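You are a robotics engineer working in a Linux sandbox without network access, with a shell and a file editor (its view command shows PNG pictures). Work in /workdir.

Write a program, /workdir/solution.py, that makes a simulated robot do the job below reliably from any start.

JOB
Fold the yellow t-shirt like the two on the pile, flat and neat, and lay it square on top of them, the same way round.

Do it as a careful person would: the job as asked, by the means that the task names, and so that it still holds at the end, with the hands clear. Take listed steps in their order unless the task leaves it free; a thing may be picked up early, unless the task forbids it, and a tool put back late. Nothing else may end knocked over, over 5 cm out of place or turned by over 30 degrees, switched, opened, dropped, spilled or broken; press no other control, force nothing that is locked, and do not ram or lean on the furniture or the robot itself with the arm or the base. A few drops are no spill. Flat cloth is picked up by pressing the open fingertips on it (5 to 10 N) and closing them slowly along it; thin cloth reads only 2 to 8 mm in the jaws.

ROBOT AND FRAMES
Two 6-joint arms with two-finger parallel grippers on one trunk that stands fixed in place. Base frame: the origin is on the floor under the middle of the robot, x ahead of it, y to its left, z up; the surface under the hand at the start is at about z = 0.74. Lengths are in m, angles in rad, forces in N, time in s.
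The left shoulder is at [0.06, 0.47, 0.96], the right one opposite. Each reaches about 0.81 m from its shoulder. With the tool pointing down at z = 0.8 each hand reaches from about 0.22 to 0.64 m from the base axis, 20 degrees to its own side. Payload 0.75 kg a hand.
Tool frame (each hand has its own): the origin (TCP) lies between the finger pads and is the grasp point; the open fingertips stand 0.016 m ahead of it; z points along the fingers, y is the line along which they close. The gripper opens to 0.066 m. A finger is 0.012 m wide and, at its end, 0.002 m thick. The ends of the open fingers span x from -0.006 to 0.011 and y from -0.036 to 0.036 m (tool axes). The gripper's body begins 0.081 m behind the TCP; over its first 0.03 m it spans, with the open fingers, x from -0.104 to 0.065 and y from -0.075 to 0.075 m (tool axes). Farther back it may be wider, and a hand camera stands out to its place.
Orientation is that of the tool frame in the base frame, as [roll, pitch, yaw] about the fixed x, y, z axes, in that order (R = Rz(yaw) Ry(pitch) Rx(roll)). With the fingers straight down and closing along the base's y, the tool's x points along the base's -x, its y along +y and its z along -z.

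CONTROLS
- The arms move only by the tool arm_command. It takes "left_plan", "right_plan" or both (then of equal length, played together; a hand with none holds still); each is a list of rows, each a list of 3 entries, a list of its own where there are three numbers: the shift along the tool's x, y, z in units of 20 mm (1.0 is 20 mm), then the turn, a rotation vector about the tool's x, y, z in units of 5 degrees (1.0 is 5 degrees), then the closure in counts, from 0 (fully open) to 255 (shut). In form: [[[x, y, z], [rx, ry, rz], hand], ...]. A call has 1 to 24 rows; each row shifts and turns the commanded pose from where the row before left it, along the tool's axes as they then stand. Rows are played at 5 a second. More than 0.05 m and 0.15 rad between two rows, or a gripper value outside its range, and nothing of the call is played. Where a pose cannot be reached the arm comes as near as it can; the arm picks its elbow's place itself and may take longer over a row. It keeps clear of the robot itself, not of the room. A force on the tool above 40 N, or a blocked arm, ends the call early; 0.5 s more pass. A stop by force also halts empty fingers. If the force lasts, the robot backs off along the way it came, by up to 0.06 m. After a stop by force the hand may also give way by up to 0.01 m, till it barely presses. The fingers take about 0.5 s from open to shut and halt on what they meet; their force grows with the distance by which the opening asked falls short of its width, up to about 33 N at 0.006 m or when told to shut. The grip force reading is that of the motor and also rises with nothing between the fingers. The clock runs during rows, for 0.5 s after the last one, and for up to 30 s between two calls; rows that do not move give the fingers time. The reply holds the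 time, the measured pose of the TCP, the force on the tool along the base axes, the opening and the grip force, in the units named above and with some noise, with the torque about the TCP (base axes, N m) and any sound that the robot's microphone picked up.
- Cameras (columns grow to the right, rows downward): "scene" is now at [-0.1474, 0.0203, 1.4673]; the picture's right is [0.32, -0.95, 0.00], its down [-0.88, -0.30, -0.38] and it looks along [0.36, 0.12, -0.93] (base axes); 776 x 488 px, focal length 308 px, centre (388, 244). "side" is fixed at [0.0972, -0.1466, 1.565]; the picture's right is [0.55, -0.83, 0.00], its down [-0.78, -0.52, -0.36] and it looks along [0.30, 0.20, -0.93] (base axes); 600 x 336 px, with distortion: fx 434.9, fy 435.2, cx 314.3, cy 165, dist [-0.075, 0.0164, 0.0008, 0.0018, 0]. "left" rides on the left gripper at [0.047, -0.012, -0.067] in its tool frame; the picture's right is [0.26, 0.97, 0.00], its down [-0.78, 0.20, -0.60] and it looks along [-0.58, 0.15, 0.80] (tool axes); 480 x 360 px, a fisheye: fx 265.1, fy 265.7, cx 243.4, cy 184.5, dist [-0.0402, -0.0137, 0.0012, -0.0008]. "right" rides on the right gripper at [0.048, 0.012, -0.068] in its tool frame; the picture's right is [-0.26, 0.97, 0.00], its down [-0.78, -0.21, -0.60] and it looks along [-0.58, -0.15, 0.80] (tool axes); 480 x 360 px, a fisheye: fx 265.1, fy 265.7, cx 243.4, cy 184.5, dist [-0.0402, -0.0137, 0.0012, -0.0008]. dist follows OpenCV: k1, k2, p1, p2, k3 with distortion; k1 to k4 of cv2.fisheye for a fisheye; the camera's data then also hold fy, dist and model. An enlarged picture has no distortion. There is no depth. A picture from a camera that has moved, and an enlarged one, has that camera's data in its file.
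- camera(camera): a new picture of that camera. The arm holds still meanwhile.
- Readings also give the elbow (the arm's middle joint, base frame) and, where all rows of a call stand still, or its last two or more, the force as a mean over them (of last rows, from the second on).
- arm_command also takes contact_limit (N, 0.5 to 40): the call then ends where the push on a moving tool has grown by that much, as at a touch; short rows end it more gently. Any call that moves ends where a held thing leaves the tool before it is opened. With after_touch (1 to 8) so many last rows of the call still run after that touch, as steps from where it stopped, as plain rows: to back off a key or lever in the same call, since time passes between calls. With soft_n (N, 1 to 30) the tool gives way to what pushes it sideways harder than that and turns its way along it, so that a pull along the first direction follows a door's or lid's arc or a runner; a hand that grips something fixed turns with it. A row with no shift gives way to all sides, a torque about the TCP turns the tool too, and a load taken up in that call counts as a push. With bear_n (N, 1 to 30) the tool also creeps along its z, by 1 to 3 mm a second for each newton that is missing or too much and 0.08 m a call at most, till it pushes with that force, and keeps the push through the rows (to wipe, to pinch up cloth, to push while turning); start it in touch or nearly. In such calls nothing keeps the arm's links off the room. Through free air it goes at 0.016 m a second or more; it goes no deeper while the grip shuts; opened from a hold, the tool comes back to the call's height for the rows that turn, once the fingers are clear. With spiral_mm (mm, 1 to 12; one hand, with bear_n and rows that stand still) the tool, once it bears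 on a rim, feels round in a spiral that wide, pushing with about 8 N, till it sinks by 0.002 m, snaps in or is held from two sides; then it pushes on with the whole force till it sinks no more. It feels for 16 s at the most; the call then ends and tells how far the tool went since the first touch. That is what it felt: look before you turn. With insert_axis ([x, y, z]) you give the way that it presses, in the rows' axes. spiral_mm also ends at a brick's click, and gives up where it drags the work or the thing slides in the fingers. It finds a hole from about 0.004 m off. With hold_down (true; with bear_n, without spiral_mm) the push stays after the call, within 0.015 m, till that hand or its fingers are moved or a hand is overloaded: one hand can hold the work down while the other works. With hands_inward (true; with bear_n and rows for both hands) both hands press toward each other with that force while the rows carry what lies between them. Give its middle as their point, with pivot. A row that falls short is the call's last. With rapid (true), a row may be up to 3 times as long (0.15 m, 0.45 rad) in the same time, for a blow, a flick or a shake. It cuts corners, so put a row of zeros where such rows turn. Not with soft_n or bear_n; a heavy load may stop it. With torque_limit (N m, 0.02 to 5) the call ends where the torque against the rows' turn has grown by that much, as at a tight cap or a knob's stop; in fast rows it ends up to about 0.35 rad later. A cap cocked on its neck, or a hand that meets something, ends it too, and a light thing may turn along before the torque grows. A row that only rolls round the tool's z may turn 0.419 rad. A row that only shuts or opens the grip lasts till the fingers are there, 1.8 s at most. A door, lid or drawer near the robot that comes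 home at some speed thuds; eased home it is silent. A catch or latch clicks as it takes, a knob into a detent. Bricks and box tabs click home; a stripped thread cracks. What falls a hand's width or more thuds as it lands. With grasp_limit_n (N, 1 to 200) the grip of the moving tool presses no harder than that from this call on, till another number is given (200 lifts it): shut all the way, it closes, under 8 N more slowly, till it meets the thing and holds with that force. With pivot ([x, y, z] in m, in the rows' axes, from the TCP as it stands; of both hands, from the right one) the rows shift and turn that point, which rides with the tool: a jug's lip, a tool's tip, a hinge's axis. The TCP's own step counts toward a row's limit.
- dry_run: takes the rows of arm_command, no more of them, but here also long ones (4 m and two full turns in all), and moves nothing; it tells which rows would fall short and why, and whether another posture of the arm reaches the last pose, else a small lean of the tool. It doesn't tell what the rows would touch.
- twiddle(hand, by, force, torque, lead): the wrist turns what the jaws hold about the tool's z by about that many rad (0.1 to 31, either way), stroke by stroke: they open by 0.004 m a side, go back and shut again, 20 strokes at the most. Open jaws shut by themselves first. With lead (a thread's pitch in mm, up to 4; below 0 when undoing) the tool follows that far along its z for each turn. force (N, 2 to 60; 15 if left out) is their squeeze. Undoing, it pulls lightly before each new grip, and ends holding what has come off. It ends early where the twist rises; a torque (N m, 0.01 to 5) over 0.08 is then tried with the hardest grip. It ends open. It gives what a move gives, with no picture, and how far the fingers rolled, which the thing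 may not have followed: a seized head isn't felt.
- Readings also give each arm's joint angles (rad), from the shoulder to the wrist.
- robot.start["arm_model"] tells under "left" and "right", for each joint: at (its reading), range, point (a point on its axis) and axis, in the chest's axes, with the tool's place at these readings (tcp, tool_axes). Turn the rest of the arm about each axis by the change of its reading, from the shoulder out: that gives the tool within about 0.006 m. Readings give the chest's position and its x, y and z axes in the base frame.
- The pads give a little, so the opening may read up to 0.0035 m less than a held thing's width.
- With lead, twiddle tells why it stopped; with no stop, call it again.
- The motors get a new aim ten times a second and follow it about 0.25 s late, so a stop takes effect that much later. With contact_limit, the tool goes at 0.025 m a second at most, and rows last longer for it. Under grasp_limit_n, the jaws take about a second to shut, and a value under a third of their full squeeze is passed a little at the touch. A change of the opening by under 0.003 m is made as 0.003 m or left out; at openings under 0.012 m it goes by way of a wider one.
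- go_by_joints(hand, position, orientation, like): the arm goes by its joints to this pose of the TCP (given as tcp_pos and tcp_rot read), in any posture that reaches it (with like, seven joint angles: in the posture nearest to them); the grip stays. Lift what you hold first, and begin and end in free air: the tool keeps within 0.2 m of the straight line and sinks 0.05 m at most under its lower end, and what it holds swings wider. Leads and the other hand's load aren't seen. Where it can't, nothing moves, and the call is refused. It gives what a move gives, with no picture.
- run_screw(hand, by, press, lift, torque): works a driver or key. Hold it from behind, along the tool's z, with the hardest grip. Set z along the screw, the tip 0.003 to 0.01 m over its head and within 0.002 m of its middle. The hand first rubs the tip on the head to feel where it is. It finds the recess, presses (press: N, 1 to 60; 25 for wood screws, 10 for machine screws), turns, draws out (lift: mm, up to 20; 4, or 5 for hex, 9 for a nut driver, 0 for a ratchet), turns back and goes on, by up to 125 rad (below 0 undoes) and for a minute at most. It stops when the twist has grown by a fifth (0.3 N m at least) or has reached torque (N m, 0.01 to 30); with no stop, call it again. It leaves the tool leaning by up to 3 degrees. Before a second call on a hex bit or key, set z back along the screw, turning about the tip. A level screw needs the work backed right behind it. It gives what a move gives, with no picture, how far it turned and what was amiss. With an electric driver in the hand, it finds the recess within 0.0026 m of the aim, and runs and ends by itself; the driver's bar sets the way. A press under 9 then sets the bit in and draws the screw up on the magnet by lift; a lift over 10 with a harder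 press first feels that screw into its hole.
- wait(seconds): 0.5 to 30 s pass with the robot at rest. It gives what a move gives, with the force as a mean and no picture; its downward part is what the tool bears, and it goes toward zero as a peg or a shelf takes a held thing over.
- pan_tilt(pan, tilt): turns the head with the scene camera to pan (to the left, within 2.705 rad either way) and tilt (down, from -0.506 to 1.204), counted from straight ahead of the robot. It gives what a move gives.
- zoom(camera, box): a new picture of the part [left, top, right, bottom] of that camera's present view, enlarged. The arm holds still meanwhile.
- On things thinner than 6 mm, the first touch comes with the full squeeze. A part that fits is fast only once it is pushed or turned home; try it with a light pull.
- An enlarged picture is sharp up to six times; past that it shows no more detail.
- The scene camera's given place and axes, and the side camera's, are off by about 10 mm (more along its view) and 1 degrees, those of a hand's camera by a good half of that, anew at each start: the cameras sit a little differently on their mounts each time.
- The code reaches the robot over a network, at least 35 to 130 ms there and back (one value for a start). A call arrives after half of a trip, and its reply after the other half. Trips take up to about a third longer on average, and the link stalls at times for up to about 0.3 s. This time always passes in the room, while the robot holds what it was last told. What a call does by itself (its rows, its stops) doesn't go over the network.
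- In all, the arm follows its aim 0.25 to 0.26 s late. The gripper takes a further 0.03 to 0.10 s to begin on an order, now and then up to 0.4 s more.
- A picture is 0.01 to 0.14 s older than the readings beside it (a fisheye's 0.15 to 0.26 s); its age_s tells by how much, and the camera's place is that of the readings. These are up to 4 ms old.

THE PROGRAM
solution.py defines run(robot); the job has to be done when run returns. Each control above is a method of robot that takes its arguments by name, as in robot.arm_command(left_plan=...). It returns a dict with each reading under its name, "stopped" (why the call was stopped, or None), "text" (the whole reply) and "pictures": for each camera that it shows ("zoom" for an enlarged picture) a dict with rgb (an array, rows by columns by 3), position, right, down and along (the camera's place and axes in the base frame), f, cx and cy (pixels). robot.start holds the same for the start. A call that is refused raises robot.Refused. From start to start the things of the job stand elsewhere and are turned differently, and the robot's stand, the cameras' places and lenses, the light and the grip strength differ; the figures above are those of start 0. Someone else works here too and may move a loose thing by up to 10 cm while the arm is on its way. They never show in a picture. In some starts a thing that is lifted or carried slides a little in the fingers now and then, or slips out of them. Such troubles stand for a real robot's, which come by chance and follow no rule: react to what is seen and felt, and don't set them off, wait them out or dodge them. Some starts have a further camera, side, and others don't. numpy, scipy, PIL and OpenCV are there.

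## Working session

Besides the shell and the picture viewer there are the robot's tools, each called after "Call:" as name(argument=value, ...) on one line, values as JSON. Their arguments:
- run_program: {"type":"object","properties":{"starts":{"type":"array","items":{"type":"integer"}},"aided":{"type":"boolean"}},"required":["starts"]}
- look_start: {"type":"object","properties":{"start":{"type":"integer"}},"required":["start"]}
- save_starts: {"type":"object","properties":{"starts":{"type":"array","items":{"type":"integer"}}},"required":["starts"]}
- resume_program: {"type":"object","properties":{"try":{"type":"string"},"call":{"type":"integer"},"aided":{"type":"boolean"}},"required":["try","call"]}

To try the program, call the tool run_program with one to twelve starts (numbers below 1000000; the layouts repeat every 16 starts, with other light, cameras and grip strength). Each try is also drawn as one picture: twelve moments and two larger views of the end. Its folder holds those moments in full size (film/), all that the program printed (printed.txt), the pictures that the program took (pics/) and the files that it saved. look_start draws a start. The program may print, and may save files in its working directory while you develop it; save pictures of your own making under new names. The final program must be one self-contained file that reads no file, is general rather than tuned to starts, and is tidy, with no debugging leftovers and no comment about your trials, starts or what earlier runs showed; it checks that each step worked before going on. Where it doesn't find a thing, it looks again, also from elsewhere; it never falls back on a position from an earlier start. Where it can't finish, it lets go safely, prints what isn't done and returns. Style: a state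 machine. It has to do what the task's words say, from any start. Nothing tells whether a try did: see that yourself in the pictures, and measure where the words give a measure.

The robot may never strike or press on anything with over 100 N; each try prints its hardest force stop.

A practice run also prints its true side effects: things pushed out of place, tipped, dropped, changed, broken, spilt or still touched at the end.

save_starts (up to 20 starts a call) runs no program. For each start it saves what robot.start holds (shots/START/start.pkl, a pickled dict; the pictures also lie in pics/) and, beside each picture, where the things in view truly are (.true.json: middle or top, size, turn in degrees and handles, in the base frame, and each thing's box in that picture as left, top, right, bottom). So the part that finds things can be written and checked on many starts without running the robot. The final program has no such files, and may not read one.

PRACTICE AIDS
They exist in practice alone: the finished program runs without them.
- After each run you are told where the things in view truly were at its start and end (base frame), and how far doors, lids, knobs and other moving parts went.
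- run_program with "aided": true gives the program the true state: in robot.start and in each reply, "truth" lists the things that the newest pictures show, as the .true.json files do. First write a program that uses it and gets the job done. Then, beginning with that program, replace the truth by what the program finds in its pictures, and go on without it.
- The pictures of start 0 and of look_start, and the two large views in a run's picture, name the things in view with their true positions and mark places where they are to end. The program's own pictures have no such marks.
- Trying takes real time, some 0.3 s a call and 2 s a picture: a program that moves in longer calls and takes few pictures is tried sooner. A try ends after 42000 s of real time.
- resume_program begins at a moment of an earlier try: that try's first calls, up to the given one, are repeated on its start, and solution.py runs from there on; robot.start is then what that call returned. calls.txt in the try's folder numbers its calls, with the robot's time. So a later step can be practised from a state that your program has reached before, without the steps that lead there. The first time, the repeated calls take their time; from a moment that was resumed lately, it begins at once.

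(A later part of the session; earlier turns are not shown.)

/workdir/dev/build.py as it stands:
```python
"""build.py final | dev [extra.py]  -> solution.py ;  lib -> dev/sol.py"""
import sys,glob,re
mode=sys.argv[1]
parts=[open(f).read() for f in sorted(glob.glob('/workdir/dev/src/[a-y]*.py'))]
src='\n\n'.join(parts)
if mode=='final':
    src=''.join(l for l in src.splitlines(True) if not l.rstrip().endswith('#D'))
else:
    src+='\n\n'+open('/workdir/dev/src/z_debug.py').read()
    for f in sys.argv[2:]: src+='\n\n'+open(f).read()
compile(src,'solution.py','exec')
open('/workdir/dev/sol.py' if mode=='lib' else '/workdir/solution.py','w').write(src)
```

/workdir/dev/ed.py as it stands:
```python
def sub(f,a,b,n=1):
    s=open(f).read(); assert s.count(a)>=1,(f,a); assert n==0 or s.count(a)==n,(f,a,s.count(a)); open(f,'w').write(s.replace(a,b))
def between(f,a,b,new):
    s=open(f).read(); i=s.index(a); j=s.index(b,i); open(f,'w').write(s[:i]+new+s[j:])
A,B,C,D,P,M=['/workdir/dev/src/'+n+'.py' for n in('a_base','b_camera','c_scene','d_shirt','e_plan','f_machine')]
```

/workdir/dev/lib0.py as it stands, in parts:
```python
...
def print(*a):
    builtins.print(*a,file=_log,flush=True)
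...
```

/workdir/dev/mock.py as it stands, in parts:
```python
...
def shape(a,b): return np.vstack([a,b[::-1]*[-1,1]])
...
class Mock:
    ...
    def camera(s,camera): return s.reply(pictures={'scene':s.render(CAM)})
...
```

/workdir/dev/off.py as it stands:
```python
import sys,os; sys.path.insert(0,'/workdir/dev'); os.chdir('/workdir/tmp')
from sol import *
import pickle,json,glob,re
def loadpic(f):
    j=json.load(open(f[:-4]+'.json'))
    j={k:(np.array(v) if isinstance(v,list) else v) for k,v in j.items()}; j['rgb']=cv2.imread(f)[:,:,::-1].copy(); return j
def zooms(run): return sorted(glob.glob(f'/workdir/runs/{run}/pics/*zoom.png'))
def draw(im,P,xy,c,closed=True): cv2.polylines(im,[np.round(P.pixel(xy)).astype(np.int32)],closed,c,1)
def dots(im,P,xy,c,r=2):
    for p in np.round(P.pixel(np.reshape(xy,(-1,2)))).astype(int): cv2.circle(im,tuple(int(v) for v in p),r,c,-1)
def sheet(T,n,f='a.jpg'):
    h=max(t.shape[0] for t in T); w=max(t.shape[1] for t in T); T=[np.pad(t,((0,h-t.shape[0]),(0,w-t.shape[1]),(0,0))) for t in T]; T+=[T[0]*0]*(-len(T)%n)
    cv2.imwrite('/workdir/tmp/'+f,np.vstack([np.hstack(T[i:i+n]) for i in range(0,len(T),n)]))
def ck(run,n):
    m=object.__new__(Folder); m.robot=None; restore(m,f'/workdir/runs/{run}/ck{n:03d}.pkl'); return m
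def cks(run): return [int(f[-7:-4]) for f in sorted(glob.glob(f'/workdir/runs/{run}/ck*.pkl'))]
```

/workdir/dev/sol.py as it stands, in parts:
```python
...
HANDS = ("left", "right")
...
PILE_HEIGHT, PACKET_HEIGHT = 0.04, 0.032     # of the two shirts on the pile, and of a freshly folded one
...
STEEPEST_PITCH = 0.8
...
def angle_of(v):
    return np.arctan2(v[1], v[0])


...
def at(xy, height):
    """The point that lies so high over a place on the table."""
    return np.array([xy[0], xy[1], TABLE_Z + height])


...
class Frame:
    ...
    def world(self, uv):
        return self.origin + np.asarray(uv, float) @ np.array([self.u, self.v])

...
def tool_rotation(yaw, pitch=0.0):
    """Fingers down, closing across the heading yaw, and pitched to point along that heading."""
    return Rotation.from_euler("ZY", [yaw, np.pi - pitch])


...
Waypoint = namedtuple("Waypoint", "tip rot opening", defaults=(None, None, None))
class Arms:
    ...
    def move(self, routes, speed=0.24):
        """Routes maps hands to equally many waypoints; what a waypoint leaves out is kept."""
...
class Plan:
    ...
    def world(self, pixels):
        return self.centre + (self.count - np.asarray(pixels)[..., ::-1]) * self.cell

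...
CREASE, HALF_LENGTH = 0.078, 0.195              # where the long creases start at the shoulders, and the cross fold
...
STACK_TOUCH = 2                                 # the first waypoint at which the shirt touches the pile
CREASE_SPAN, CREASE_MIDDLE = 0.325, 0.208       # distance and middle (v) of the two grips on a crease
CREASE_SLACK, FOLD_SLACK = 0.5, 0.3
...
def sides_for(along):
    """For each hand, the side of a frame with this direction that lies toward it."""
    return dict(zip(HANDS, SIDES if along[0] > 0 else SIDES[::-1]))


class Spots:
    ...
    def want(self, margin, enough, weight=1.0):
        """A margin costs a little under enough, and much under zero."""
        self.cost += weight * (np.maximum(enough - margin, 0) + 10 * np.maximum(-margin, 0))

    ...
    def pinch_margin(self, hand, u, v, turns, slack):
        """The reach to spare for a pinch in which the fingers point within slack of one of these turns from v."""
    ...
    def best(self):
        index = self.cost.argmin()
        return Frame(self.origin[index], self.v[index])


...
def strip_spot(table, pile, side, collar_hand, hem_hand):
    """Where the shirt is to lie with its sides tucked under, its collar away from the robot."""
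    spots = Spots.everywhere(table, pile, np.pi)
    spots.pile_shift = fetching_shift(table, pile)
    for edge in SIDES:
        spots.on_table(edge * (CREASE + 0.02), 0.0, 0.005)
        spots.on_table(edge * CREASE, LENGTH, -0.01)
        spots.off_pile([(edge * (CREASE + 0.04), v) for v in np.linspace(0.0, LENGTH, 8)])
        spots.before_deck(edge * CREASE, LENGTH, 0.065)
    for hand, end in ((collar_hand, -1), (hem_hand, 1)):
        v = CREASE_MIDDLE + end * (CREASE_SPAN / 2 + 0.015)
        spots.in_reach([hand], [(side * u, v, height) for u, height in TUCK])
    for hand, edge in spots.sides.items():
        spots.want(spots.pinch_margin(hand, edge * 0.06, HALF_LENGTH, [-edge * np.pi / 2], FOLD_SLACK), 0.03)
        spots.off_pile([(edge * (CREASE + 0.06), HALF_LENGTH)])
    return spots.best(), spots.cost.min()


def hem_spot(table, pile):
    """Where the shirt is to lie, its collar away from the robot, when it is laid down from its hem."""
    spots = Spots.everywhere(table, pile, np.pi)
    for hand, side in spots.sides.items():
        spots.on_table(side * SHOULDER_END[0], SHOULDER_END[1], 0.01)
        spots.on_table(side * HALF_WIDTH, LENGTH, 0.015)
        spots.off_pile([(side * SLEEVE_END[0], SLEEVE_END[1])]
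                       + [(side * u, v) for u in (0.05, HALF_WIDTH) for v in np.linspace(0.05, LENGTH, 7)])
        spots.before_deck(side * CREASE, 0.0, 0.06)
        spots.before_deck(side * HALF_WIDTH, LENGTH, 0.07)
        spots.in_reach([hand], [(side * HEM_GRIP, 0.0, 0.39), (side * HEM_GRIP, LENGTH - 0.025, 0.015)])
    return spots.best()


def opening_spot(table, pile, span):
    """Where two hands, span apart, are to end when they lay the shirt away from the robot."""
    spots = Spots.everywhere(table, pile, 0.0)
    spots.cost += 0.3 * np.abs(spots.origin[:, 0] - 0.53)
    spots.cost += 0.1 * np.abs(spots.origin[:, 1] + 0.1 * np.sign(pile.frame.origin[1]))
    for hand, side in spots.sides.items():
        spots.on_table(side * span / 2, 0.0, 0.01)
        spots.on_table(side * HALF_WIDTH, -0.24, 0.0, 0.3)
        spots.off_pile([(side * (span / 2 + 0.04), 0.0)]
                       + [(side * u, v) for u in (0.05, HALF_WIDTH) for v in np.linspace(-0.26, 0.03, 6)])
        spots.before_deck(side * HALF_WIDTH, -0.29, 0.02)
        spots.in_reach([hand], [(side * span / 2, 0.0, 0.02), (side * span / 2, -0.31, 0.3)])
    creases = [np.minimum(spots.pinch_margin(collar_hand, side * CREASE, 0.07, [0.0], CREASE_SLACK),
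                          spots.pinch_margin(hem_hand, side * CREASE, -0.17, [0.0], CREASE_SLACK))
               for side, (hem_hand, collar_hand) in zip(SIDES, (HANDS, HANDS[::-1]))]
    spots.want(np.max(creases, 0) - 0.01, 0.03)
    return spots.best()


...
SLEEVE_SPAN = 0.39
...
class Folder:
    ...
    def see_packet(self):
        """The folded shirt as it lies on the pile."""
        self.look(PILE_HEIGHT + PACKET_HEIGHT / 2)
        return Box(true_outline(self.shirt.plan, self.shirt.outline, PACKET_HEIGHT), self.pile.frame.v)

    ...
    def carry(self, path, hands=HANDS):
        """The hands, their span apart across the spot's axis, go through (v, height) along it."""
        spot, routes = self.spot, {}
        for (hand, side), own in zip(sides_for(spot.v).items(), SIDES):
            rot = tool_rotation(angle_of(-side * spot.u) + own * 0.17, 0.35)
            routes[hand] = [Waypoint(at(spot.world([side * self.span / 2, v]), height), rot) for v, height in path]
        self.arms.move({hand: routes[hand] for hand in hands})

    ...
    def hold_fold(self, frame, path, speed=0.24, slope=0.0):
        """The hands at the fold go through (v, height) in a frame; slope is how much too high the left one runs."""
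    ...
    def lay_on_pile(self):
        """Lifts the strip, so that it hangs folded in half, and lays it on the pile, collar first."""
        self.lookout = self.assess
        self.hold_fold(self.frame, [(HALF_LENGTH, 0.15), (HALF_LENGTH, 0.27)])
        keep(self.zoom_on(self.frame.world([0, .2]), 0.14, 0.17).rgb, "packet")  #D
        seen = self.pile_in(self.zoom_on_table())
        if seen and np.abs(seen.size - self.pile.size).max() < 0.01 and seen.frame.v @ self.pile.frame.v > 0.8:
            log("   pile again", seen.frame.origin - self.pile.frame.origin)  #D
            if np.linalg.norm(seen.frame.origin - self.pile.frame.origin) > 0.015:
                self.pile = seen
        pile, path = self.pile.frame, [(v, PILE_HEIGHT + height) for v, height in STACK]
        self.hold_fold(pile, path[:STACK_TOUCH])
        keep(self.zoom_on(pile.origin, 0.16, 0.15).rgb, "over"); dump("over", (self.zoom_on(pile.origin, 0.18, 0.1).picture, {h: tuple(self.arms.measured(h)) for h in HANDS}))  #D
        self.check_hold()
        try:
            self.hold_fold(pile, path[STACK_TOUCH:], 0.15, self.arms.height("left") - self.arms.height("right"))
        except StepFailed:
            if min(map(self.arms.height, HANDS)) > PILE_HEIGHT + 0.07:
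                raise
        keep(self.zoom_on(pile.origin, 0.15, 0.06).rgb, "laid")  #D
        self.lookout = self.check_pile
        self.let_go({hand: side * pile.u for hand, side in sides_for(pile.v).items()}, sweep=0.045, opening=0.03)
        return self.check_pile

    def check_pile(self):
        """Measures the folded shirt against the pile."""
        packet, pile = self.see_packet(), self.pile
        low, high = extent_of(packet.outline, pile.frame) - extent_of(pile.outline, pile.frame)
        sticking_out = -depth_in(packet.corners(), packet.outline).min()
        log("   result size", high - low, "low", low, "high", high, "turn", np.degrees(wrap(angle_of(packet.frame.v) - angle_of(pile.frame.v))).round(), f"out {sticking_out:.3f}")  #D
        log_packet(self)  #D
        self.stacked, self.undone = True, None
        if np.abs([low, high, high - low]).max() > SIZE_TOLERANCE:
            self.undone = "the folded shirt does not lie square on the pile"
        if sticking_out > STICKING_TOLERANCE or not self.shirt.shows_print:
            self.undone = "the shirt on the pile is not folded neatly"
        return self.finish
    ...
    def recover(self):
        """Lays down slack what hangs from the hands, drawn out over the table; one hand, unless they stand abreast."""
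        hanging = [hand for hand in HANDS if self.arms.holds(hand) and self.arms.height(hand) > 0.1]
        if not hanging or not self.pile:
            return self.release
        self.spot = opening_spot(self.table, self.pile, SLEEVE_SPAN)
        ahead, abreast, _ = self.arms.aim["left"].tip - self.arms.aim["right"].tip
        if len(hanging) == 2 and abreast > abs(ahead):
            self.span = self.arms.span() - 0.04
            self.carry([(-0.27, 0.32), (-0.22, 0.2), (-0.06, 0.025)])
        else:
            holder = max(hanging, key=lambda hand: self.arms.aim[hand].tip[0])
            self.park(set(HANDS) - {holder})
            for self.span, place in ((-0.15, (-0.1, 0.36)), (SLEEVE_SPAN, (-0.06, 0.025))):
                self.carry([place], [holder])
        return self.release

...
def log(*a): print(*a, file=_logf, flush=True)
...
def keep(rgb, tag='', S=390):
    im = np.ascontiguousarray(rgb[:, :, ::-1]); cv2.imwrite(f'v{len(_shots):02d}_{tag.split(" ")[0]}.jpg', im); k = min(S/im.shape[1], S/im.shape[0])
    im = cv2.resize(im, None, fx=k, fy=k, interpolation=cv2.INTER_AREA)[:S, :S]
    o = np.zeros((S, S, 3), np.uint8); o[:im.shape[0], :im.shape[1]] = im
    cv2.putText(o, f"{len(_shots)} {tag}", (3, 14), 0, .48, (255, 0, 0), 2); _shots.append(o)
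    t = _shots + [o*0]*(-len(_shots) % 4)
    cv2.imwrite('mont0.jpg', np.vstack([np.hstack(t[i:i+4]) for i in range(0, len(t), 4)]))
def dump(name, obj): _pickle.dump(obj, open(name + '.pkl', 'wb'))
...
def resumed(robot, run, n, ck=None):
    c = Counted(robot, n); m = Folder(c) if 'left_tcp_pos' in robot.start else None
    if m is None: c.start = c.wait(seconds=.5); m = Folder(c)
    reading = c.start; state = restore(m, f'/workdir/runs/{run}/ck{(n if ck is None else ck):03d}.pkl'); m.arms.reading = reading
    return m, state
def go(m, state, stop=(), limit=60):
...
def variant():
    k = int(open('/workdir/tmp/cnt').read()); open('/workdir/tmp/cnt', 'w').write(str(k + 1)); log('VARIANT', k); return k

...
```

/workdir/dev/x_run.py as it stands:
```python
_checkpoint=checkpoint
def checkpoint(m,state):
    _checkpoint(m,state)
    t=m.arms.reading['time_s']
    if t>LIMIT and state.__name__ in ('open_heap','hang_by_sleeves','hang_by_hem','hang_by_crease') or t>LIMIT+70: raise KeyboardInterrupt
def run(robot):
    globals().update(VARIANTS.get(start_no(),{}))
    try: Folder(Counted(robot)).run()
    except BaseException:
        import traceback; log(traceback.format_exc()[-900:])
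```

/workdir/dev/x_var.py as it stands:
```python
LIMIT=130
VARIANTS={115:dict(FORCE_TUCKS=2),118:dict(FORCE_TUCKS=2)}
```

```bash
cd /workdir; python3 - <<'E'
import sys; sys.path.insert(0,'/workdir/dev')
from ed import *
between(P,"    creases = [np.minimum(","    return spots.best()",'''    for hand, side in spots.sides.items():
        v = -0.17 if side == pile_side else 0.07
        spots.want(spots.pinch_margin(hand, pile_side * CREASE, v, [0.0], CREASE_SLACK) - 0.01, 0.03, 0.7)
''')
sub(P,"    spots.cost += 0.3 * np.abs(spots.origin[:, 0] - 0.53)\n    spots.cost += 0.1 * np.abs(spots.origin[:, 1] + 0.1 * np.sign(pile.frame.origin[1]))\n",
"    pile_side = np.sign(pile.frame.origin[1])\n    spots.cost += np.abs(spots.origin - [0.53, -0.1 * pile_side]) @ [0.3, 0.1]\n")
sub(P,'''when they lay the shirt away from the robot."""''','''when they lay the shirt away from the robot.

    From there they are to reach the crease on the pile's side, the nearer hand at the hem.
    """''')
E
python3 dev/build.py lib dev/x_par.py; rm tmp/log.txt;  python3 dev/mock.py 0 1 2 7 8 11 14 15 | grep -c "^The shirt";  grep "^===\|option\|  spot" tmp/log.txt | tr '\n' ' ' | sed 's/===/\n/g; s/  */ /g; s/option/|/g' | tail -15 | cut -c1-260; python3 - <<'E'
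import pickle,numpy as np
L=pickle.load(open('/workdir/tmp/layouts.pkl','rb'))
for n in (7,10): print(n,np.round(L[n][0],2).tolist(),L[n][1].mean(0))
E
```

```text
8

 0 spot [0.51 0.11] [1. 0.] | 1 left 0.83 0.00 [0.65 0.11] [-1. 0.] | 1 right 2.24 0.03 [ 0.64 -0.09] [-0.906 0.423] 
 1 spot [0.51 0.1 ] [1. 0.] | 1 left 0.97 0.00 [0.65 0.11] [-1. 0.] | 1 right 1.91 0.10 [ 0.56 -0.02] [-0.643 0.766] 
 2 spot [0.53 0.18] [1. 0.] | 1 left 1.06 0.00 [0.67 0.13] [-1. 0.] 
 7 spot [0.5 0. ] [ 0.996 -0.087] | 1 right 0.58 0.20 [ 0.64 -0.03] [-0.906 0.423] | -1 left 0.81 0.00 [0.65 0.08] [-1. 0.] 
 8 spot [0.53 0.18] [1. 0.] | 1 left 1.06 0.00 [0.65 0.11] [-1. 0.] 
 11 spot [0.52 0.12] [1. 0.] | 1 left 0.82 0.00 [0.65 0.11] [-1. 0.] 
 14 spot [0.52 0.13] [1. 0.] | 1 left 0.77 0.00 [0.65 0.11] [-1. 0.] 
 15 spot [0.54 0.15] [0.996 0.087] | 1 left 0.79 0.00 [0.65 0.13] [-1. 0.] 
7 [[1.13, -0.58], [0.52, -0.58], [0.31, -0.56], [0.25, -0.54], [0.24, -0.52], [0.24, 0.15], [0.25, 0.18], [0.26, 0.19], [0.29, 0.2], [1.14, 0.21], [1.14, -0.56]] [ 0.4155618  -0.45015561]
10 [[1.14, -0.67], [0.57, -0.67], [0.44, -0.62], [0.23, -0.42], [0.22, -0.41], [0.22, -0.2], [0.23, -0.18], [0.64, 0.24], [0.66, 0.25], [0.69, 0.25], [0.73, 0.22], [1.14, -0.18], [1.14, -0.19]] [ 0.35642957 -0.33250931]
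```

```bash
cd /workdir; cat > dev/x_e.py <<'E'
def side_view(m,tag):
    f=m.pile.frame; h='left'; side=sides_for(f.v)[h]
    tip=at(f.world([side*.2,0.03]),.04); rot=tool_rotation(angle_of(-side*f.u),.7)
    m.arms.move({h:[Waypoint(tip+[0,0,.12],rot,.066),Waypoint(tip)]})
    keep(m.robot.camera(camera=h)['pictures'][h]['rgb'],tag)
    m.arms.move({h:[Waypoint(tip+[0,0,.12])]})
def run(robot):
    k=variant()
    try:
        if k==0:
            m,s=resumed(robot,'039_start112',16); go(m,s,('hang_by_crease',),45); return
        m,s=resumed(robot,'039_start114',62)
        m.see_packet(); side_view(m,'before')
        f=m.pile.frame; S=sides_for(f.v)
        rot={h:tool_rotation(angle_of(-S[h]*f.u),.6) for h in HANDS}
        for u in (.06,.035):
            P=lambda h,z:at(f.world([S[h]*(u+.003),.075]),PILE_HEIGHT+z)
            m.arms.move({h:[Waypoint(P(h,.1),rot[h],.02),Waypoint(P(h,.05))] for h in HANDS})
            m.arms.move({h:[Waypoint(P(h,.015)),Waypoint(P(h,.008)),Waypoint(P(h,.008))] for h in HANDS},.1)
            m.arms.move({h:[Waypoint(P(h,.1))] for h in HANDS})
        m.see_packet(); side_view(m,'after')
    except Exception:
        import traceback; log(traceback.format_exc())
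E
echo 0 > tmp/cnt; python3 dev/build.py dev dev/x_par.py dev/x_e.py
```

```text
(no output)
```

Call:
resume_program(try="039_start112", call=16, aided=true)

```text
start 112: the program ran to its end; ended at 46 s after 21 calls; force stops 0; side effects: none; picture: runs/040_start112/film.png
truly, at the start (base frame, m): yellow t-shirt middle [0.369, -0.062, 0.763], its own corners (two of the hem, then the upper outer ends) [[0.282, -0.093, 0.742], [0.359, -0.142, 0.755], [0.434, -0.143, 0.752], [0.322, 0.035, 0.741]], the middle of its top edge [0.479, -0.083, 0.755], 24% lying open; folded blue t-shirt middle [0.355, -0.246, 0.77], turned -97.0 degrees; folded red t-shirt middle [0.36, -0.241, 0.75], turned -100.0 degrees
truly, at the end (base frame, m): yellow t-shirt middle [0.491, 0.142, 0.748], its own corners (two of the hem, then the upper outer ends) [[0.346, 0.302, 0.742], [0.322, 0.022, 0.744], [0.499, -0.061, 0.75], [0.493, 0.332, 0.742]], the middle of its top edge [0.613, 0.135, 0.742], 71% lying open; folded blue t-shirt middle [0.355, -0.246, 0.77], turned -97.0 degrees; folded red t-shirt middle [0.36, -0.241, 0.75], turned -100.0 degrees
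```

Call:
resume_program(try="039_start114", call=62, aided=true)

```text
start 114: the program ran to its end; ended at 117 s after 18 calls; force stops 0; side effects: none; picture: runs/041_start114/film.png
truly, at the start (base frame, m): yellow t-shirt middle [0.468, 0.116, 0.763], its own corners (two of the hem, then the upper outer ends) [[0.377, 0.11, 0.742], [0.437, 0.041, 0.755], [0.509, 0.02, 0.752], [0.449, 0.222, 0.741]], the middle of its top edge [0.568, 0.066, 0.755], 24% lying open; folded blue t-shirt middle [0.538, -0.18, 0.77], turned -74.0 degrees; folded red t-shirt middle [0.541, -0.17, 0.75], turned -77.0 degrees
truly, at the end (base frame, m): yellow t-shirt middle [0.511, -0.182, 0.796], its own corners (two of the hem, then the upper outer ends) [[0.568, -0.132, 0.785], [0.577, -0.234, 0.792], [0.533, -0.175, 0.805], [0.547, -0.15, 0.79]], the middle of its top edge [0.613, -0.167, 0.782], 29% lying open; folded blue t-shirt middle [0.538, -0.18, 0.77], turned -74.0 degrees; folded red t-shirt middle [0.541, -0.17, 0.75], turned -77.0 degrees
```

```bash
cd /workdir; grep -v "^  \. \|pile ends" runs/040_start112/log.txt | cut -c1-200; echo; grep -v "pile ends" runs/041_start114/log.txt | cut -c1-330; python3 - <<'E'
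import cv2,numpy as np,glob
fs=sorted(glob.glob('/workdir/runs/041_start114/v*.jpg')); print(fs)
a=[cv2.imread(f) for f in fs]; a=[cv2.resize(x,(int(x.shape[1]*360/x.shape[0]),360)) for x in a]
cv2.imwrite('/workdir/tmp/a.jpg',np.hstack(a))
E
```

```text
VARIANT 0
STATE spread call=16 t=20.2 real=126
   spot [0.53 0.13] [1. 0.]
   span 0.3301557347547546 0.3600000000000001
   span 0.3880924391371181 0.39
STATE lay_open call=31 t=35.8 real=381
STATE assess call=33 t=42.0 real=467
   truth look [[0.346, 0.302, 0.742], [0.322, 0.022, 0.744], [0.499, -0.061, 0.75], [0.493, 0.332, 0.742]] [0.613, 0.135, 0.742] open 0.71 top 0.78 corners [[0.322, 0.022], [0.534, -0.066], [0.523, 0.
   hem 0.85 area 0.082 print True frame [0.716 0.127] [-0.998  0.061]
   collar 0.0098 at [-0.008  0.089] [-0.998  0.061]
STATE hang_by_crease call=37 t=45.4 real=479

VARIANT 1
  . t=93.9 real=1080 n=15 l:[0.235 0.495 1.006] lag[-5 -5 -4] F[-2 -1 -5] o=30.4 r:[ 0.239 -0.499  1.005] lag[-1  1 -5] F[ 2  0 -5] o=33.1
   truth look [[0.569, -0.132, 0.785], [0.578, -0.234, 0.791], [0.535, -0.176, 0.805], [0.548, -0.15, 0.789]] [0.616, -0.169, 0.782] open 0.29 top 0.821 corners [[0.425, -0.109], [0.449, -0.277], [0.625, -0.243], [0.594, -0.08]]
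  . t=97.8 real=1090 n=15 l:[0.443 0.001 0.785] lag[ 5 -2  5] F[ 2 -1  4] o=65.5
  . t=99.1 real=1094 n=3 l:[0.438 0.006 0.882] lag[  0   3 -18] F[ 1  0 -6] o=65.5
  . t=102.0 real=1099 n=11 l:[ 0.435 -0.14   0.829] lag[ 2  1 -1] F[-12  16   1] o=20.0 r:[ 0.467 -0.263  0.838] lag[-1 -1  8] F[1 1 3] o=20.0
  . t=103.4 real=1115 n=4 l:[ 0.437 -0.141  0.79 ] lag[4 0 2] F[ 6 -8  2] o=20.0 r:[ 0.468 -0.262  0.794] lag[0 1 6] F[1 0 3] o=20.0
  . t=104.4 real=1136 n=2 l:[ 0.433 -0.139  0.856] lag[  0   2 -24] F[ 2 -1 -5] o=20.0 r:[ 0.463 -0.261  0.871] lag[-5  1 -9] F[ 1  0 -6] o=20.0
  . t=105.6 real=1142 n=3 l:[ 0.44  -0.165  0.83 ] lag[0 0 0] F[-3  2  4] o=20.0 r:[ 0.461 -0.236  0.836] lag[0 2 6] F[1 0 4] o=20.0
  . t=107.0 real=1162 n=4 l:[ 0.445 -0.164  0.785] lag[ 5  1 -3] F[  8 -13   2] o=20.0 r:[ 0.464 -0.235  0.792] lag[3 3 4] F[ 1 -1  4] o=20.0
  . t=108.0 real=1184 n=2 l:[ 0.443 -0.164  0.85 ] lag[  3   1 -30] F[ 2 -1 -6] o=20.0 r:[ 0.455 -0.237  0.869] lag[ -6   1 -11] F[ 1  0 -6] o=20.0
  . t=112.2 real=1199 n=18 l:[0.237 0.499 1.005] lag[-3 -1 -5] F[-2 -1 -6] o=31.9 r:[ 0.237 -0.498  1.006] lag[-3  2 -4] F[ 2 -1 -4] o=31.9
   truth look [[0.568, -0.132, 0.785], [0.577, -0.234, 0.792], [0.533, -0.175, 0.805], [0.547, -0.15, 0.79]] [0.613, -0.167, 0.782] open 0.29 top 0.82 corners [[0.42, -0.107], [0.44, -0.278], [0.623, -0.24], [0.591, -0.079]]
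  . t=116.0 real=1209 n=15 l:[0.436 0.004 0.784] lag[-2  1  4] F[0 0 3] o=66.1
  . t=117.3 real=1213 n=3 l:[0.436 0.005 0.886] lag[ -2   2 -14] F[ 1  0 -6] o=66.1
['/workdir/runs/041_start114/v00_check_pile.jpg', '/workdir/runs/041_start114/v01_before.jpg', '/workdir/runs/041_start114/v02_check_pile.jpg', '/workdir/runs/041_start114/v03_after.jpg']
```

View /workdir/tmp/a.jpg

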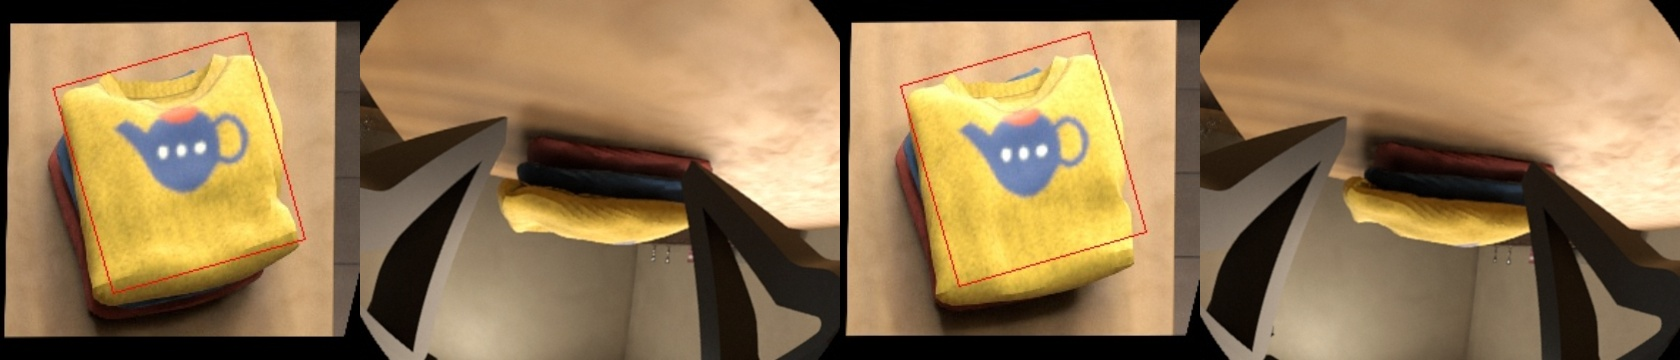

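```bash
cd /workdir; python3 - <<'E'
import sys; sys.path.insert(0,'/workdir/dev')
from ed import *
sub(M,'''sweep=0.045, opening=0.03)
        return self.check_pile
''','''sweep=0.045, opening=0.03)
        return self.flatten

    def flatten(self):
        """Pats down the ridge that the two grips have left along the fold."""
        self.see_packet(); dump("unpatted", self.shirt.plan.view.picture)  #D
        self.frame = self.pile.frame
        self.rots = {hand: tool_rotation(angle_of(-side * self.frame.u), STEEPEST_PITCH)
                     for hand, side in sides_for(self.frame.v).items()}
        for span in (0.12, 0.07):
            self.span = span
            self.hold_fold(self.frame, [(RIDGE, PILE_HEIGHT + height) for height in (0.1, 0.05)])
            self.hold_fold(self.frame, [(RIDGE, PILE_HEIGHT + height) for height in (0.009, 0.009, 0.09)], 0.1)
        return self.check_pile
''')
sub(P,"CREASE_SPAN, CREASE_MIDDLE =","RIDGE = 0.072                                   # the v of the ridge that these grips leave\nCREASE_SPAN, CREASE_MIDDLE =")
sub(M,'''            for self.span, place in ((-0.15, (-0.1, 0.36)), (SLEEVE_SPAN, (-0.06, 0.025))):
                self.carry([place], [holder])
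''','''            for span, place in ((-0.15, (-0.1, 0.36)), (SLEEVE_SPAN, (-0.06, 0.025))):
                self.span = span
                self.carry([place], [holder])
''')
E
sed -i 's/^VARIANTS=.*/VARIANTS={}/' dev/x_var.py; python3 dev/build.py lib dev/x_par.py; python3 dev/mock.py 0 1 2 6 7 8 15 | grep -v "^The shirt\|shift" | sed 's/lay_op assess hang_b stretc tuck_s check_//; s/np.float64//g'; python3 dev/build.py dev dev/x_par.py dev/x_var.py dev/x_run.py; cp -r dev/src dev/src_042
```

```text
0 t=104 reach 0.0001 gap 0.007  take_s lay_on flatte check_ finish {} [0.65 0.11] [-1.  0.]
1 t=128 reach 0.0000 gap 0.007  fetch_ check_ take_s lay_on flatte check_ finish return finish {('pile', 'return_pile', 'right'): (0.012)} [0.65 0.11] [-1.  0.]
2 t=109 reach 0.0000 gap 0.003  take_s lay_on flatte check_ finish {} [0.67 0.13] [-1.  0.]
6 t=104 reach 0.0000 gap 0.007  take_s lay_on flatte check_ finish {} [0.65 0.11] [-1.  0.]
7 t=133 reach 0.0001 gap 0.008  fetch_ check_ take_s lay_on flatte check_ finish return finish {('pile', 'return_pile', 'right'): (0.01)} [0.65 0.08] [-1.  0.]
8 t=104 reach 0.0000 gap 0.007  take_s lay_on flatte check_ finish {} [0.65 0.11] [-1.  0.]
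15 t=101 reach 0.0001 gap 0.004  take_s lay_on flatte check_ finish {('pile', 'open_heap', 'right'): (0.004)} [0.65 0.13] [-1.  0.]
```

Call:
run_program(starts=[123,124,125,126,127,128,129,130,131,134,135,136], aided=true)

```text
start 123: the program ran to its end; ended at 119 s after 82 calls; force stops 0; side effects: none; picture: runs/042_start123/film.png
truly, at the start (base frame, m): yellow t-shirt middle [0.419, 0.001, 0.763], its own corners (two of the hem, then the upper outer ends) [[0.33, 0.018, 0.742], [0.371, -0.064, 0.755], [0.435, -0.102, 0.752], [0.428, 0.108, 0.741]], the middle of its top edge [0.504, -0.073, 0.755], 24% lying open; folded blue t-shirt middle [0.34, -0.284, 0.77], turned -104.0 degrees; folded red t-shirt middle [0.344, -0.281, 0.75], turned -106.0 degrees
truly, at the end (base frame, m): yellow t-shirt middle [0.34, -0.269, 0.794], its own corners (two of the hem, then the upper outer ends) [[0.407, -0.256, 0.787], [0.384, -0.339, 0.79], [0.401, -0.248, 0.8], [0.398, -0.299, 0.782]], the middle of its top edge [0.443, -0.307, 0.781], 31% lying open; folded blue t-shirt middle [0.344, -0.281, 0.77], turned -104.0 degrees; folded red t-shirt middle [0.348, -0.284, 0.75], turned -106.0 degrees
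The shirt lies folded on the pile.

start 124: the program ran to its end; ended at 167 s after 109 calls; force stops 2, the hardest at 51 N; side effects: none; picture: runs/042_start124/film.png
truly, at the start (base frame, m): yellow t-shirt middle [0.398, 0.009, 0.763], its own corners (two of the hem, then the upper outer ends) [[0.308, 0.024, 0.742], [0.352, -0.057, 0.755], [0.418, -0.093, 0.752], [0.403, 0.117, 0.741]], the middle of its top edge [0.486, -0.062, 0.755], 24% lying open; folded blue t-shirt middle [0.447, -0.284, 0.77], turned -83.0 degrees; folded red t-shirt middle [0.452, -0.275, 0.75], turned -85.0 degrees
truly, at the end (base frame, m): yellow t-shirt middle [0.438, -0.287, 0.795], its own corners (two of the hem, then the upper outer ends) [[0.498, -0.27, 0.797], [0.509, -0.254, 0.791], [0.487, -0.269, 0.798], [0.472, -0.277, 0.792]], the middle of its top edge [0.556, -0.277, 0.791], 30% lying open; folded blue t-shirt middle [0.452, -0.301, 0.77], turned -78.0 degrees; folded red t-shirt middle [0.458, -0.296, 0.75], turned -81.0 degrees
open_heap failed: the right hand holds no cloth
The shirt lies folded on the pile.

start 125: the program ran to its end; ended at 102 s after 69 calls; force stops 0; side effects: none; picture: runs/042_start125/film.png
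truly, at the start (base frame, m): yellow t-shirt middle [0.327, 0.021, 0.763], its own corners (two of the hem, then the upper outer ends) [[0.236, 0.013, 0.742], [0.298, -0.055, 0.755], [0.37, -0.074, 0.752], [0.305, 0.126, 0.741]], the middle of its top edge [0.429, -0.027, 0.755], 24% lying open; folded blue t-shirt middle [0.348, -0.272, 0.77], turned -72.0 degrees; folded red t-shirt middle [0.351, -0.261, 0.75], turned -75.0 degrees
truly, at the end (base frame, m): yellow t-shirt middle [0.338, -0.268, 0.793], its own corners (two of the hem, then the upper outer ends) [[0.369, -0.189, 0.788], [0.398, -0.312, 0.795], [0.385, -0.228, 0.799], [0.373, -0.262, 0.785]], the middle of its top edge [0.441, -0.22, 0.778], 31% lying open; folded blue t-shirt middle [0.348, -0.272, 0.77], turned -72.0 degrees; folded red t-shirt middle [0.351, -0.261, 0.75], turned -75.0 degrees
The shirt lies folded on the pile.

start 126: the program ran to its end; ended at 104 s after 69 calls; force stops 0; side effects: none; picture: runs/042_start126/film.png
truly, at the start (base frame, m): yellow t-shirt middle [0.432, -0.044, 0.763], its own corners (two of the hem, then the upper outer ends) [[0.341, -0.05, 0.742], [0.401, -0.119, 0.755], [0.471, -0.138, 0.753], [0.413, 0.062, 0.741]], the middle of its top edge [0.532, -0.095, 0.755], 23% lying open; folded blue t-shirt middle [0.449, -0.237, 0.77], turned -83.0 degrees; folded red t-shirt middle [0.454, -0.228, 0.75], turned -85.0 degrees
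truly, at the end (base frame, m): yellow t-shirt middle [0.44, -0.244, 0.794], its own corners (two of the hem, then the upper outer ends) [[0.502, -0.211, 0.783], [0.514, -0.281, 0.787], [0.499, -0.2, 0.797], [0.486, -0.254, 0.787]], the middle of its top edge [0.542, -0.225, 0.776], 29% lying open; folded blue t-shirt middle [0.441, -0.249, 0.77], turned -80.0 degrees; folded red t-shirt middle [0.444, -0.24, 0.75], turned -81.0 degrees
The shirt lies folded on the pile.

start 127: the program ran to its end; ended at 99 s after 69 calls; force stops 0; side effects: none; picture: runs/042_start127/film.png
truly, at the start (base frame, m): yellow t-shirt middle [0.399, 0.098, 0.763], its own corners (two of the hem, then the upper outer ends) [[0.309, 0.112, 0.742], [0.353, 0.031, 0.755], [0.419, -0.005, 0.752], [0.404, 0.205, 0.741]], the middle of its top edge [0.487, 0.027, 0.755], 24% lying open; folded blue t-shirt middle [0.439, -0.136, 0.77], turned -84.0 degrees; folded red t-shirt middle [0.444, -0.128, 0.75], turned -86.0 degrees
truly, at the end (base frame, m): yellow t-shirt middle [0.411, -0.158, 0.794], its own corners (two of the hem, then the upper outer ends) [[0.446, -0.079, 0.783], [0.484, -0.245, 0.801], [0.477, -0.132, 0.795], [0.433, -0.129, 0.787]], the middle of its top edge [0.524, -0.135, 0.774], 34% lying open
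Not done: the folded shirt does not lie square on the pile.

start 128: the program ran to its end; ended at 102 s after 70 calls; force stops 0; side effects: none; picture: runs/042_start128/film.png
truly, at the start (base frame, m): yellow t-shirt middle [0.369, -0.062, 0.763], its own corners (two of the hem, then the upper outer ends) [[0.282, -0.093, 0.742], [0.359, -0.142, 0.755], [0.434, -0.143, 0.752], [0.322, 0.035, 0.741]], the middle of its top edge [0.479, -0.083, 0.755], 24% lying open; folded blue t-shirt middle [0.355, -0.246, 0.77], turned -97.0 degrees; folded red t-shirt middle [0.36, -0.241, 0.75], turned -100.0 degrees
truly, at the end (base frame, m): yellow t-shirt middle [0.343, -0.248, 0.794], its own corners (two of the hem, then the upper outer ends) [[0.422, -0.24, 0.788], [0.404, -0.287, 0.794], [0.398, -0.259, 0.798], [0.384, -0.264, 0.791]], the middle of its top edge [0.437, -0.26, 0.782], 30% lying open; folded blue t-shirt middle [0.355, -0.246, 0.77], turned -97.0 degrees; folded red t-shirt middle [0.36, -0.241, 0.75], turned -100.0 degrees
The shirt lies folded on the pile.

start 129: the program ran to its end; ended at 192 s after 125 calls; force stops 1, the hardest at 40 N; side effects: none; picture: runs/042_start129/film.png
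truly, at the start (base frame, m): yellow t-shirt middle [0.421, -0.038, 0.763], its own corners (two of the hem, then the upper outer ends) [[0.33, -0.032, 0.742], [0.38, -0.108, 0.755], [0.449, -0.139, 0.752], [0.416, 0.069, 0.741]], the middle of its top edge [0.514, -0.101, 0.755], 23% lying open; folded blue t-shirt middle [0.505, -0.319, 0.77], turned -74.0 degrees; folded red t-shirt middle [0.509, -0.309, 0.75], turned -77.0 degrees
truly, at the end (base frame, m): yellow t-shirt middle [0.477, -0.305, 0.797], its own corners (two of the hem, then the upper outer ends) [[0.551, -0.284, 0.784], [0.551, -0.3, 0.785], [0.51, -0.277, 0.815], [0.495, -0.292, 0.799]], the middle of its top edge [0.572, -0.258, 0.782], 25% lying open; folded blue t-shirt middle [0.507, -0.315, 0.77], turned -77.0 degrees; folded red t-shirt middle [0.511, -0.309, 0.75], turned -77.0 degrees
hang_by_edge failed: the left hand holds no cloth
The shirt lies folded on the pile.

start 130: the program ran to its end; ended at 100 s after 69 calls; force stops 0; side effects: none; picture: runs/042_start130/film.png
truly, at the start (base frame, m): yellow t-shirt middle [0.468, 0.116, 0.763], its own corners (two of the hem, then the upper outer ends) [[0.377, 0.11, 0.742], [0.437, 0.041, 0.755], [0.509, 0.02, 0.752], [0.449, 0.222, 0.741]], the middle of its top edge [0.568, 0.065, 0.755], 24% lying open; folded blue t-shirt middle [0.538, -0.18, 0.77], turned -74.0 degrees; folded red t-shirt middle [0.541, -0.17, 0.75], turned -77.0 degrees
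truly, at the end (base frame, m): yellow t-shirt middle [0.527, -0.173, 0.796], its own corners (two of the hem, then the upper outer ends) [[0.565, -0.119, 0.796], [0.612, -0.237, 0.788], [0.569, -0.166, 0.805], [0.572, -0.168, 0.788]], the middle of its top edge [0.631, -0.146, 0.782], 32% lying open
The shirt lies folded on the pile.

start 131: the program ran to its end; ended at 104 s after 72 calls; force stops 0; side effects: none; picture: runs/042_start131/film.png
truly, at the start (base frame, m): yellow t-shirt middle [0.335, 0.007, 0.763], its own corners (two of the hem, then the upper outer ends) [[0.244, 0.0, 0.742], [0.305, -0.068, 0.755], [0.377, -0.089, 0.752], [0.315, 0.112, 0.741]], the middle of its top edge [0.436, -0.042, 0.755], 24% lying open; folded blue t-shirt middle [0.345, -0.295, 0.77], turned -80.0 degrees; folded red t-shirt middle [0.35, -0.286, 0.75], turned -83.0 degrees
truly, at the end (base frame, m): yellow t-shirt middle [0.332, -0.295, 0.795], its own corners (two of the hem, then the upper outer ends) [[0.38, -0.225, 0.787], [0.387, -0.315, 0.784], [0.384, -0.265, 0.794], [0.386, -0.288, 0.783]], the middle of its top edge [0.446, -0.286, 0.781], 31% lying open; folded blue t-shirt middle [0.345, -0.295, 0.77], turned -80.0 degrees; folded red t-shirt middle [0.35, -0.286, 0.75], turned -83.0 degrees
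flatten failed: the left hand would touch the robot's deck
The shirt lies folded on the pile.

start 134: the program ran to its end; ended at 100 s after 70 calls; force stops 0; side effects: none; picture: runs/042_start134/film.png
truly, at the start (base frame, m): yellow t-shirt middle [0.414, 0.078, 0.763], its own corners (two of the hem, then the upper outer ends) [[0.341, 0.023, 0.742], [0.429, -0.002, 0.755], [0.501, 0.02, 0.751], [0.341, 0.156, 0.741]], the middle of its top edge [0.526, 0.091, 0.755], 24% lying open; folded blue t-shirt middle [0.403, -0.187, 0.77], turned -103.0 degrees; folded red t-shirt middle [0.407, -0.183, 0.75], turned -106.0 degrees
truly, at the end (base frame, m): yellow t-shirt middle [0.386, -0.187, 0.793], its own corners (two of the hem, then the upper outer ends) [[0.451, -0.153, 0.785], [0.444, -0.221, 0.792], [0.453, -0.166, 0.795], [0.438, -0.199, 0.794]], the middle of its top edge [0.485, -0.224, 0.782], 30% lying open; folded blue t-shirt middle [0.403, -0.187, 0.77], turned -103.0 degrees
The shirt lies folded on the pile.

start 135: the program ran to its end; ended at 150 s after 103 calls; force stops 5, the hardest at 52 N; side effects: none; picture: runs/042_start135/film.png
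truly, at the start (base frame, m): yellow t-shirt middle [0.396, -0.179, 0.763], its own corners (two of the hem, then the upper outer ends) [[0.31, -0.211, 0.742], [0.388, -0.259, 0.755], [0.463, -0.259, 0.752], [0.348, -0.083, 0.741]], the middle of its top edge [0.507, -0.198, 0.755], 24% lying open; folded blue t-shirt middle [0.415, -0.45, 0.77], turned -96.0 degrees; folded red t-shirt middle [0.42, -0.445, 0.75], turned -99.0 degrees
truly, at the end (base frame, m): yellow t-shirt middle [0.511, 0.106, 0.746], its own corners (two of the hem, then the upper outer ends) [[0.518, 0.236, 0.652], [0.416, 0.12, 0.746], [0.5, -0.119, 0.748], [0.431, 0.211, 0.704]], the middle of its top edge [0.479, 0.016, 0.745], 37% lying open; folded blue t-shirt middle [0.415, -0.45, 0.77], turned -96.0 degrees; folded red t-shirt middle [0.42, -0.445, 0.75], turned -99.0 degrees
open_heap failed: the left hand holds no cloth
open_heap failed: stopped in row 3 (right hand): the force on the tool passed its limit at 40 N (the readings are from after the stop); the commanded pose is now the measured one
open_heap failed: stopped in row 3 (right hand): the force on the tool passed its limit at 40 N (the readings are from after the stop); the commanded pose is now the measured one

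start 136: the program ran to its end; ended at 145 s after 96 calls; force stops 1, the hardest at 49 N; side effects: none; picture: runs/042_start136/film.png
truly, at the start (base frame, m): yellow t-shirt middle [0.359, 0.119, 0.763], its own corners (two of the hem, then the upper outer ends) [[0.277, 0.079, 0.742], [0.359, 0.038, 0.755], [0.434, 0.045, 0.752], [0.302, 0.21, 0.741]], the middle of its top edge [0.472, 0.11, 0.755], 24% lying open; folded blue t-shirt middle [0.418, -0.145, 0.77], turned -108.0 degrees; folded red t-shirt middle [0.422, -0.142, 0.75], turned -111.0 degrees
truly, at the end (base frame, m): yellow t-shirt middle [0.52, 0.164, 0.75], its own corners (two of the hem, then the upper outer ends) [[0.53, 0.385, 0.745], [0.449, 0.224, 0.754], [0.522, -0.042, 0.744], [0.44, 0.25, 0.747]], the middle of its top edge [0.552, 0.038, 0.742], 38% lying open
hang_by_sleeves failed: the right hand holds no cloth
```

```bash
cd /workdir; cat > dev/seq.sh <<'E'
#!/bin/bash
for d in /workdir/runs/$1_*; do echo -n "${d##*start}: "; grep "^STATE\|FAILED\|   strip \[\|   span\|RETRY" $d/log.txt | sed 's/ t=.*//; s/STATE //; s/ call=/@/; s/   strip \[\([0-9.]*\).*/w\1/; s/   span \(0....\).*/s\1/; s/   FAILED \(.\{0,30\}\).*/!\1!/; s/  *RETRY /R/' | grep -v "^survey\|^choose\|^finish\|^release\|^tuck_s" | uniq | tr '\n' ' '; echo; done
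E
chmod +x dev/seq.sh; dev/seq.sh 042; cd dev; python3 shape.py 042
```

```text
123: assess@8 open_heap@12 spread@16 s0.386 lay_open@24 assess@26 hang_by_crease@30 stretch_crease@34 s0.334 check_strip@40 w0.159 fetch_pile@44 check_strip@47 w0.159 take_strip@51 lay_on_pile@55 flatten@65 check_pile@72 return_pile@75 
124: assess@8 open_heap@12 R['right'] !the right hand holds no cloth! recover@23 assess@27 open_heap@31 R['right'] spread@39 s0.389 lay_open@47 assess@49 hang_by_crease@53 stretch_crease@57 s0.346 check_strip@64 w0.177 fetch_pile@68 check_strip@71 w0.177 take_strip@75 R['left', 'right'] lay_on_pile@82 flatten@92 check_pile@99 return_pile@102 
125: assess@8 open_heap@12 spread@16 s0.387 lay_open@24 assess@26 hang_by_crease@30 stretch_crease@34 s0.338 check_strip@40 w0.162 take_strip@44 lay_on_pile@48 flatten@58 check_pile@65 
126: assess@8 open_heap@12 spread@16 s0.387 lay_open@24 assess@26 hang_by_crease@30 stretch_crease@34 s0.336 check_strip@40 w0.152 take_strip@44 lay_on_pile@48 flatten@58 check_pile@65 
127: assess@8 open_heap@12 spread@16 s0.388 lay_open@24 assess@26 hang_by_crease@30 stretch_crease@34 s0.332 check_strip@40 w0.178 take_strip@44 lay_on_pile@48 flatten@58 check_pile@65 
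128: assess@8 open_heap@12 spread@16 s0.386 lay_open@24 assess@26 hang_by_crease@30 stretch_crease@34 s0.349 check_strip@41 w0.164 take_strip@45 lay_on_pile@49 flatten@59 check_pile@66 
129: assess@8 open_heap@12 spread@16 s0.388 lay_open@24 assess@26 hang_by_crease@30 R['left'] stretch_crease@37 s0.332 check_strip@43 w0.154 hang_by_edge@47 R['left', 'right'] R['left'] !the left hand holds no cloth! recover@57 check_strip@61 w0.159 hang_by_edge@65 R['left', 'right'] stretch_crease@73 s0.357 check_strip@80 w0.161 fetch_pile@84 check_strip@87 w0.161 take_strip@91 R['left'] lay_on_pile@98 flatten@108 check_pile@115 return_pile@118 
130: assess@8 open_heap@12 spread@16 s0.386 lay_open@24 assess@26 hang_by_crease@30 stretch_crease@34 s0.335 check_strip@40 w0.168 take_strip@44 lay_on_pile@48 flatten@58 check_pile@65 
131: assess@8 open_heap@12 spread@16 s0.386 lay_open@24 assess@26 hang_by_crease@30 stretch_crease@34 s0.336 check_strip@40 w0.172 take_strip@44 lay_on_pile@48 flatten@58 !the left hand would touch the ! recover@64 check_pile@68 
134: assess@8 open_heap@12 spread@16 s0.388 lay_open@24 assess@26 hang_by_crease@30 stretch_crease@34 s0.348 check_strip@41 w0.166 take_strip@45 lay_on_pile@49 flatten@59 check_pile@66 
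135: assess@8 open_heap@12 spread@17 s0.388 lay_open@25 assess@27 hang_by_sleeves@31 spread@35 s0.387 lay_open@40 assess@42 open_heap@46 R['left'] !the left hand holds no cloth! recover@58 assess@62 open_heap@66 !stopped in row 3 (right hand):! recover@69 assess@73 open_heap@77 !stopped in row 3 (right hand):! recover@80 assess@84 open_heap@88 spread@93 s0.384 lay_open@97 assess@99 open_heap@103 
136: assess@8 open_heap@12 spread@16 s0.387 lay_open@24 assess@26 hang_by_sleeves@30 spread@34 s0.386 lay_open@39 assess@41 hang_by_sleeves@45 R['right'] !the right hand holds no cloth! recover@55 assess@59 hang_by_sleeves@63 R['right'] spread@71 s0.384 lay_open@75 assess@77 hang_by_sleeves@81 spread@85 s0.385 lay_open@90 assess@92 open_heap@96 
042 123 strip 0.159 u -101 81 v -97 102 size 182x199 minrect 182x198 fill 0.87 median w 168 fold w 156 out 9 4
042 124 strip 0.177 u -108 81 v -107 100 size 189x207 minrect 188x208 fill 0.83 median w 179 fold w 167 out 7 2
042 125 strip 0.162 u -117 83 v -107 103 size 200x210 minrect 201x209 fill 0.82 median w 182 fold w 167 out 18 2
042 126 strip 0.152 u -94 85 v -106 95 size 179x201 minrect 178x200 fill 0.85 median w 164 fold w 156 out 3 9
042 127 strip 0.178 u -106 101 v -111 107 size 207x218 minrect 206x215 fill 0.83 median w 192 fold w 177 out 8 8
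042 128 strip 0.164 u -87 110 v -90 107 size 198x197 minrect 193x199 fill 0.85 median w 178 fold w 173 out 2 16
042 129 strip 0.161 u -102 66 v -82 119 size 168x201 minrect 166x202 fill 0.80 median w 153 fold w 151 out 9 2
042 130 strip 0.168 u -106 92 v -93 104 size 198x197 minrect 194x198 fill 0.83 median w 182 fold w 169 out 10 8
042 131 strip 0.172 u -105 90 v -102 106 size 196x208 minrect 196x207 fill 0.85 median w 182 fold w 177 out 10 4
042 134 strip 0.166 u -86 99 v -88 112 size 186x200 minrect 185x200 fill 0.87 median w 175 fold w 166 out 4 7
```

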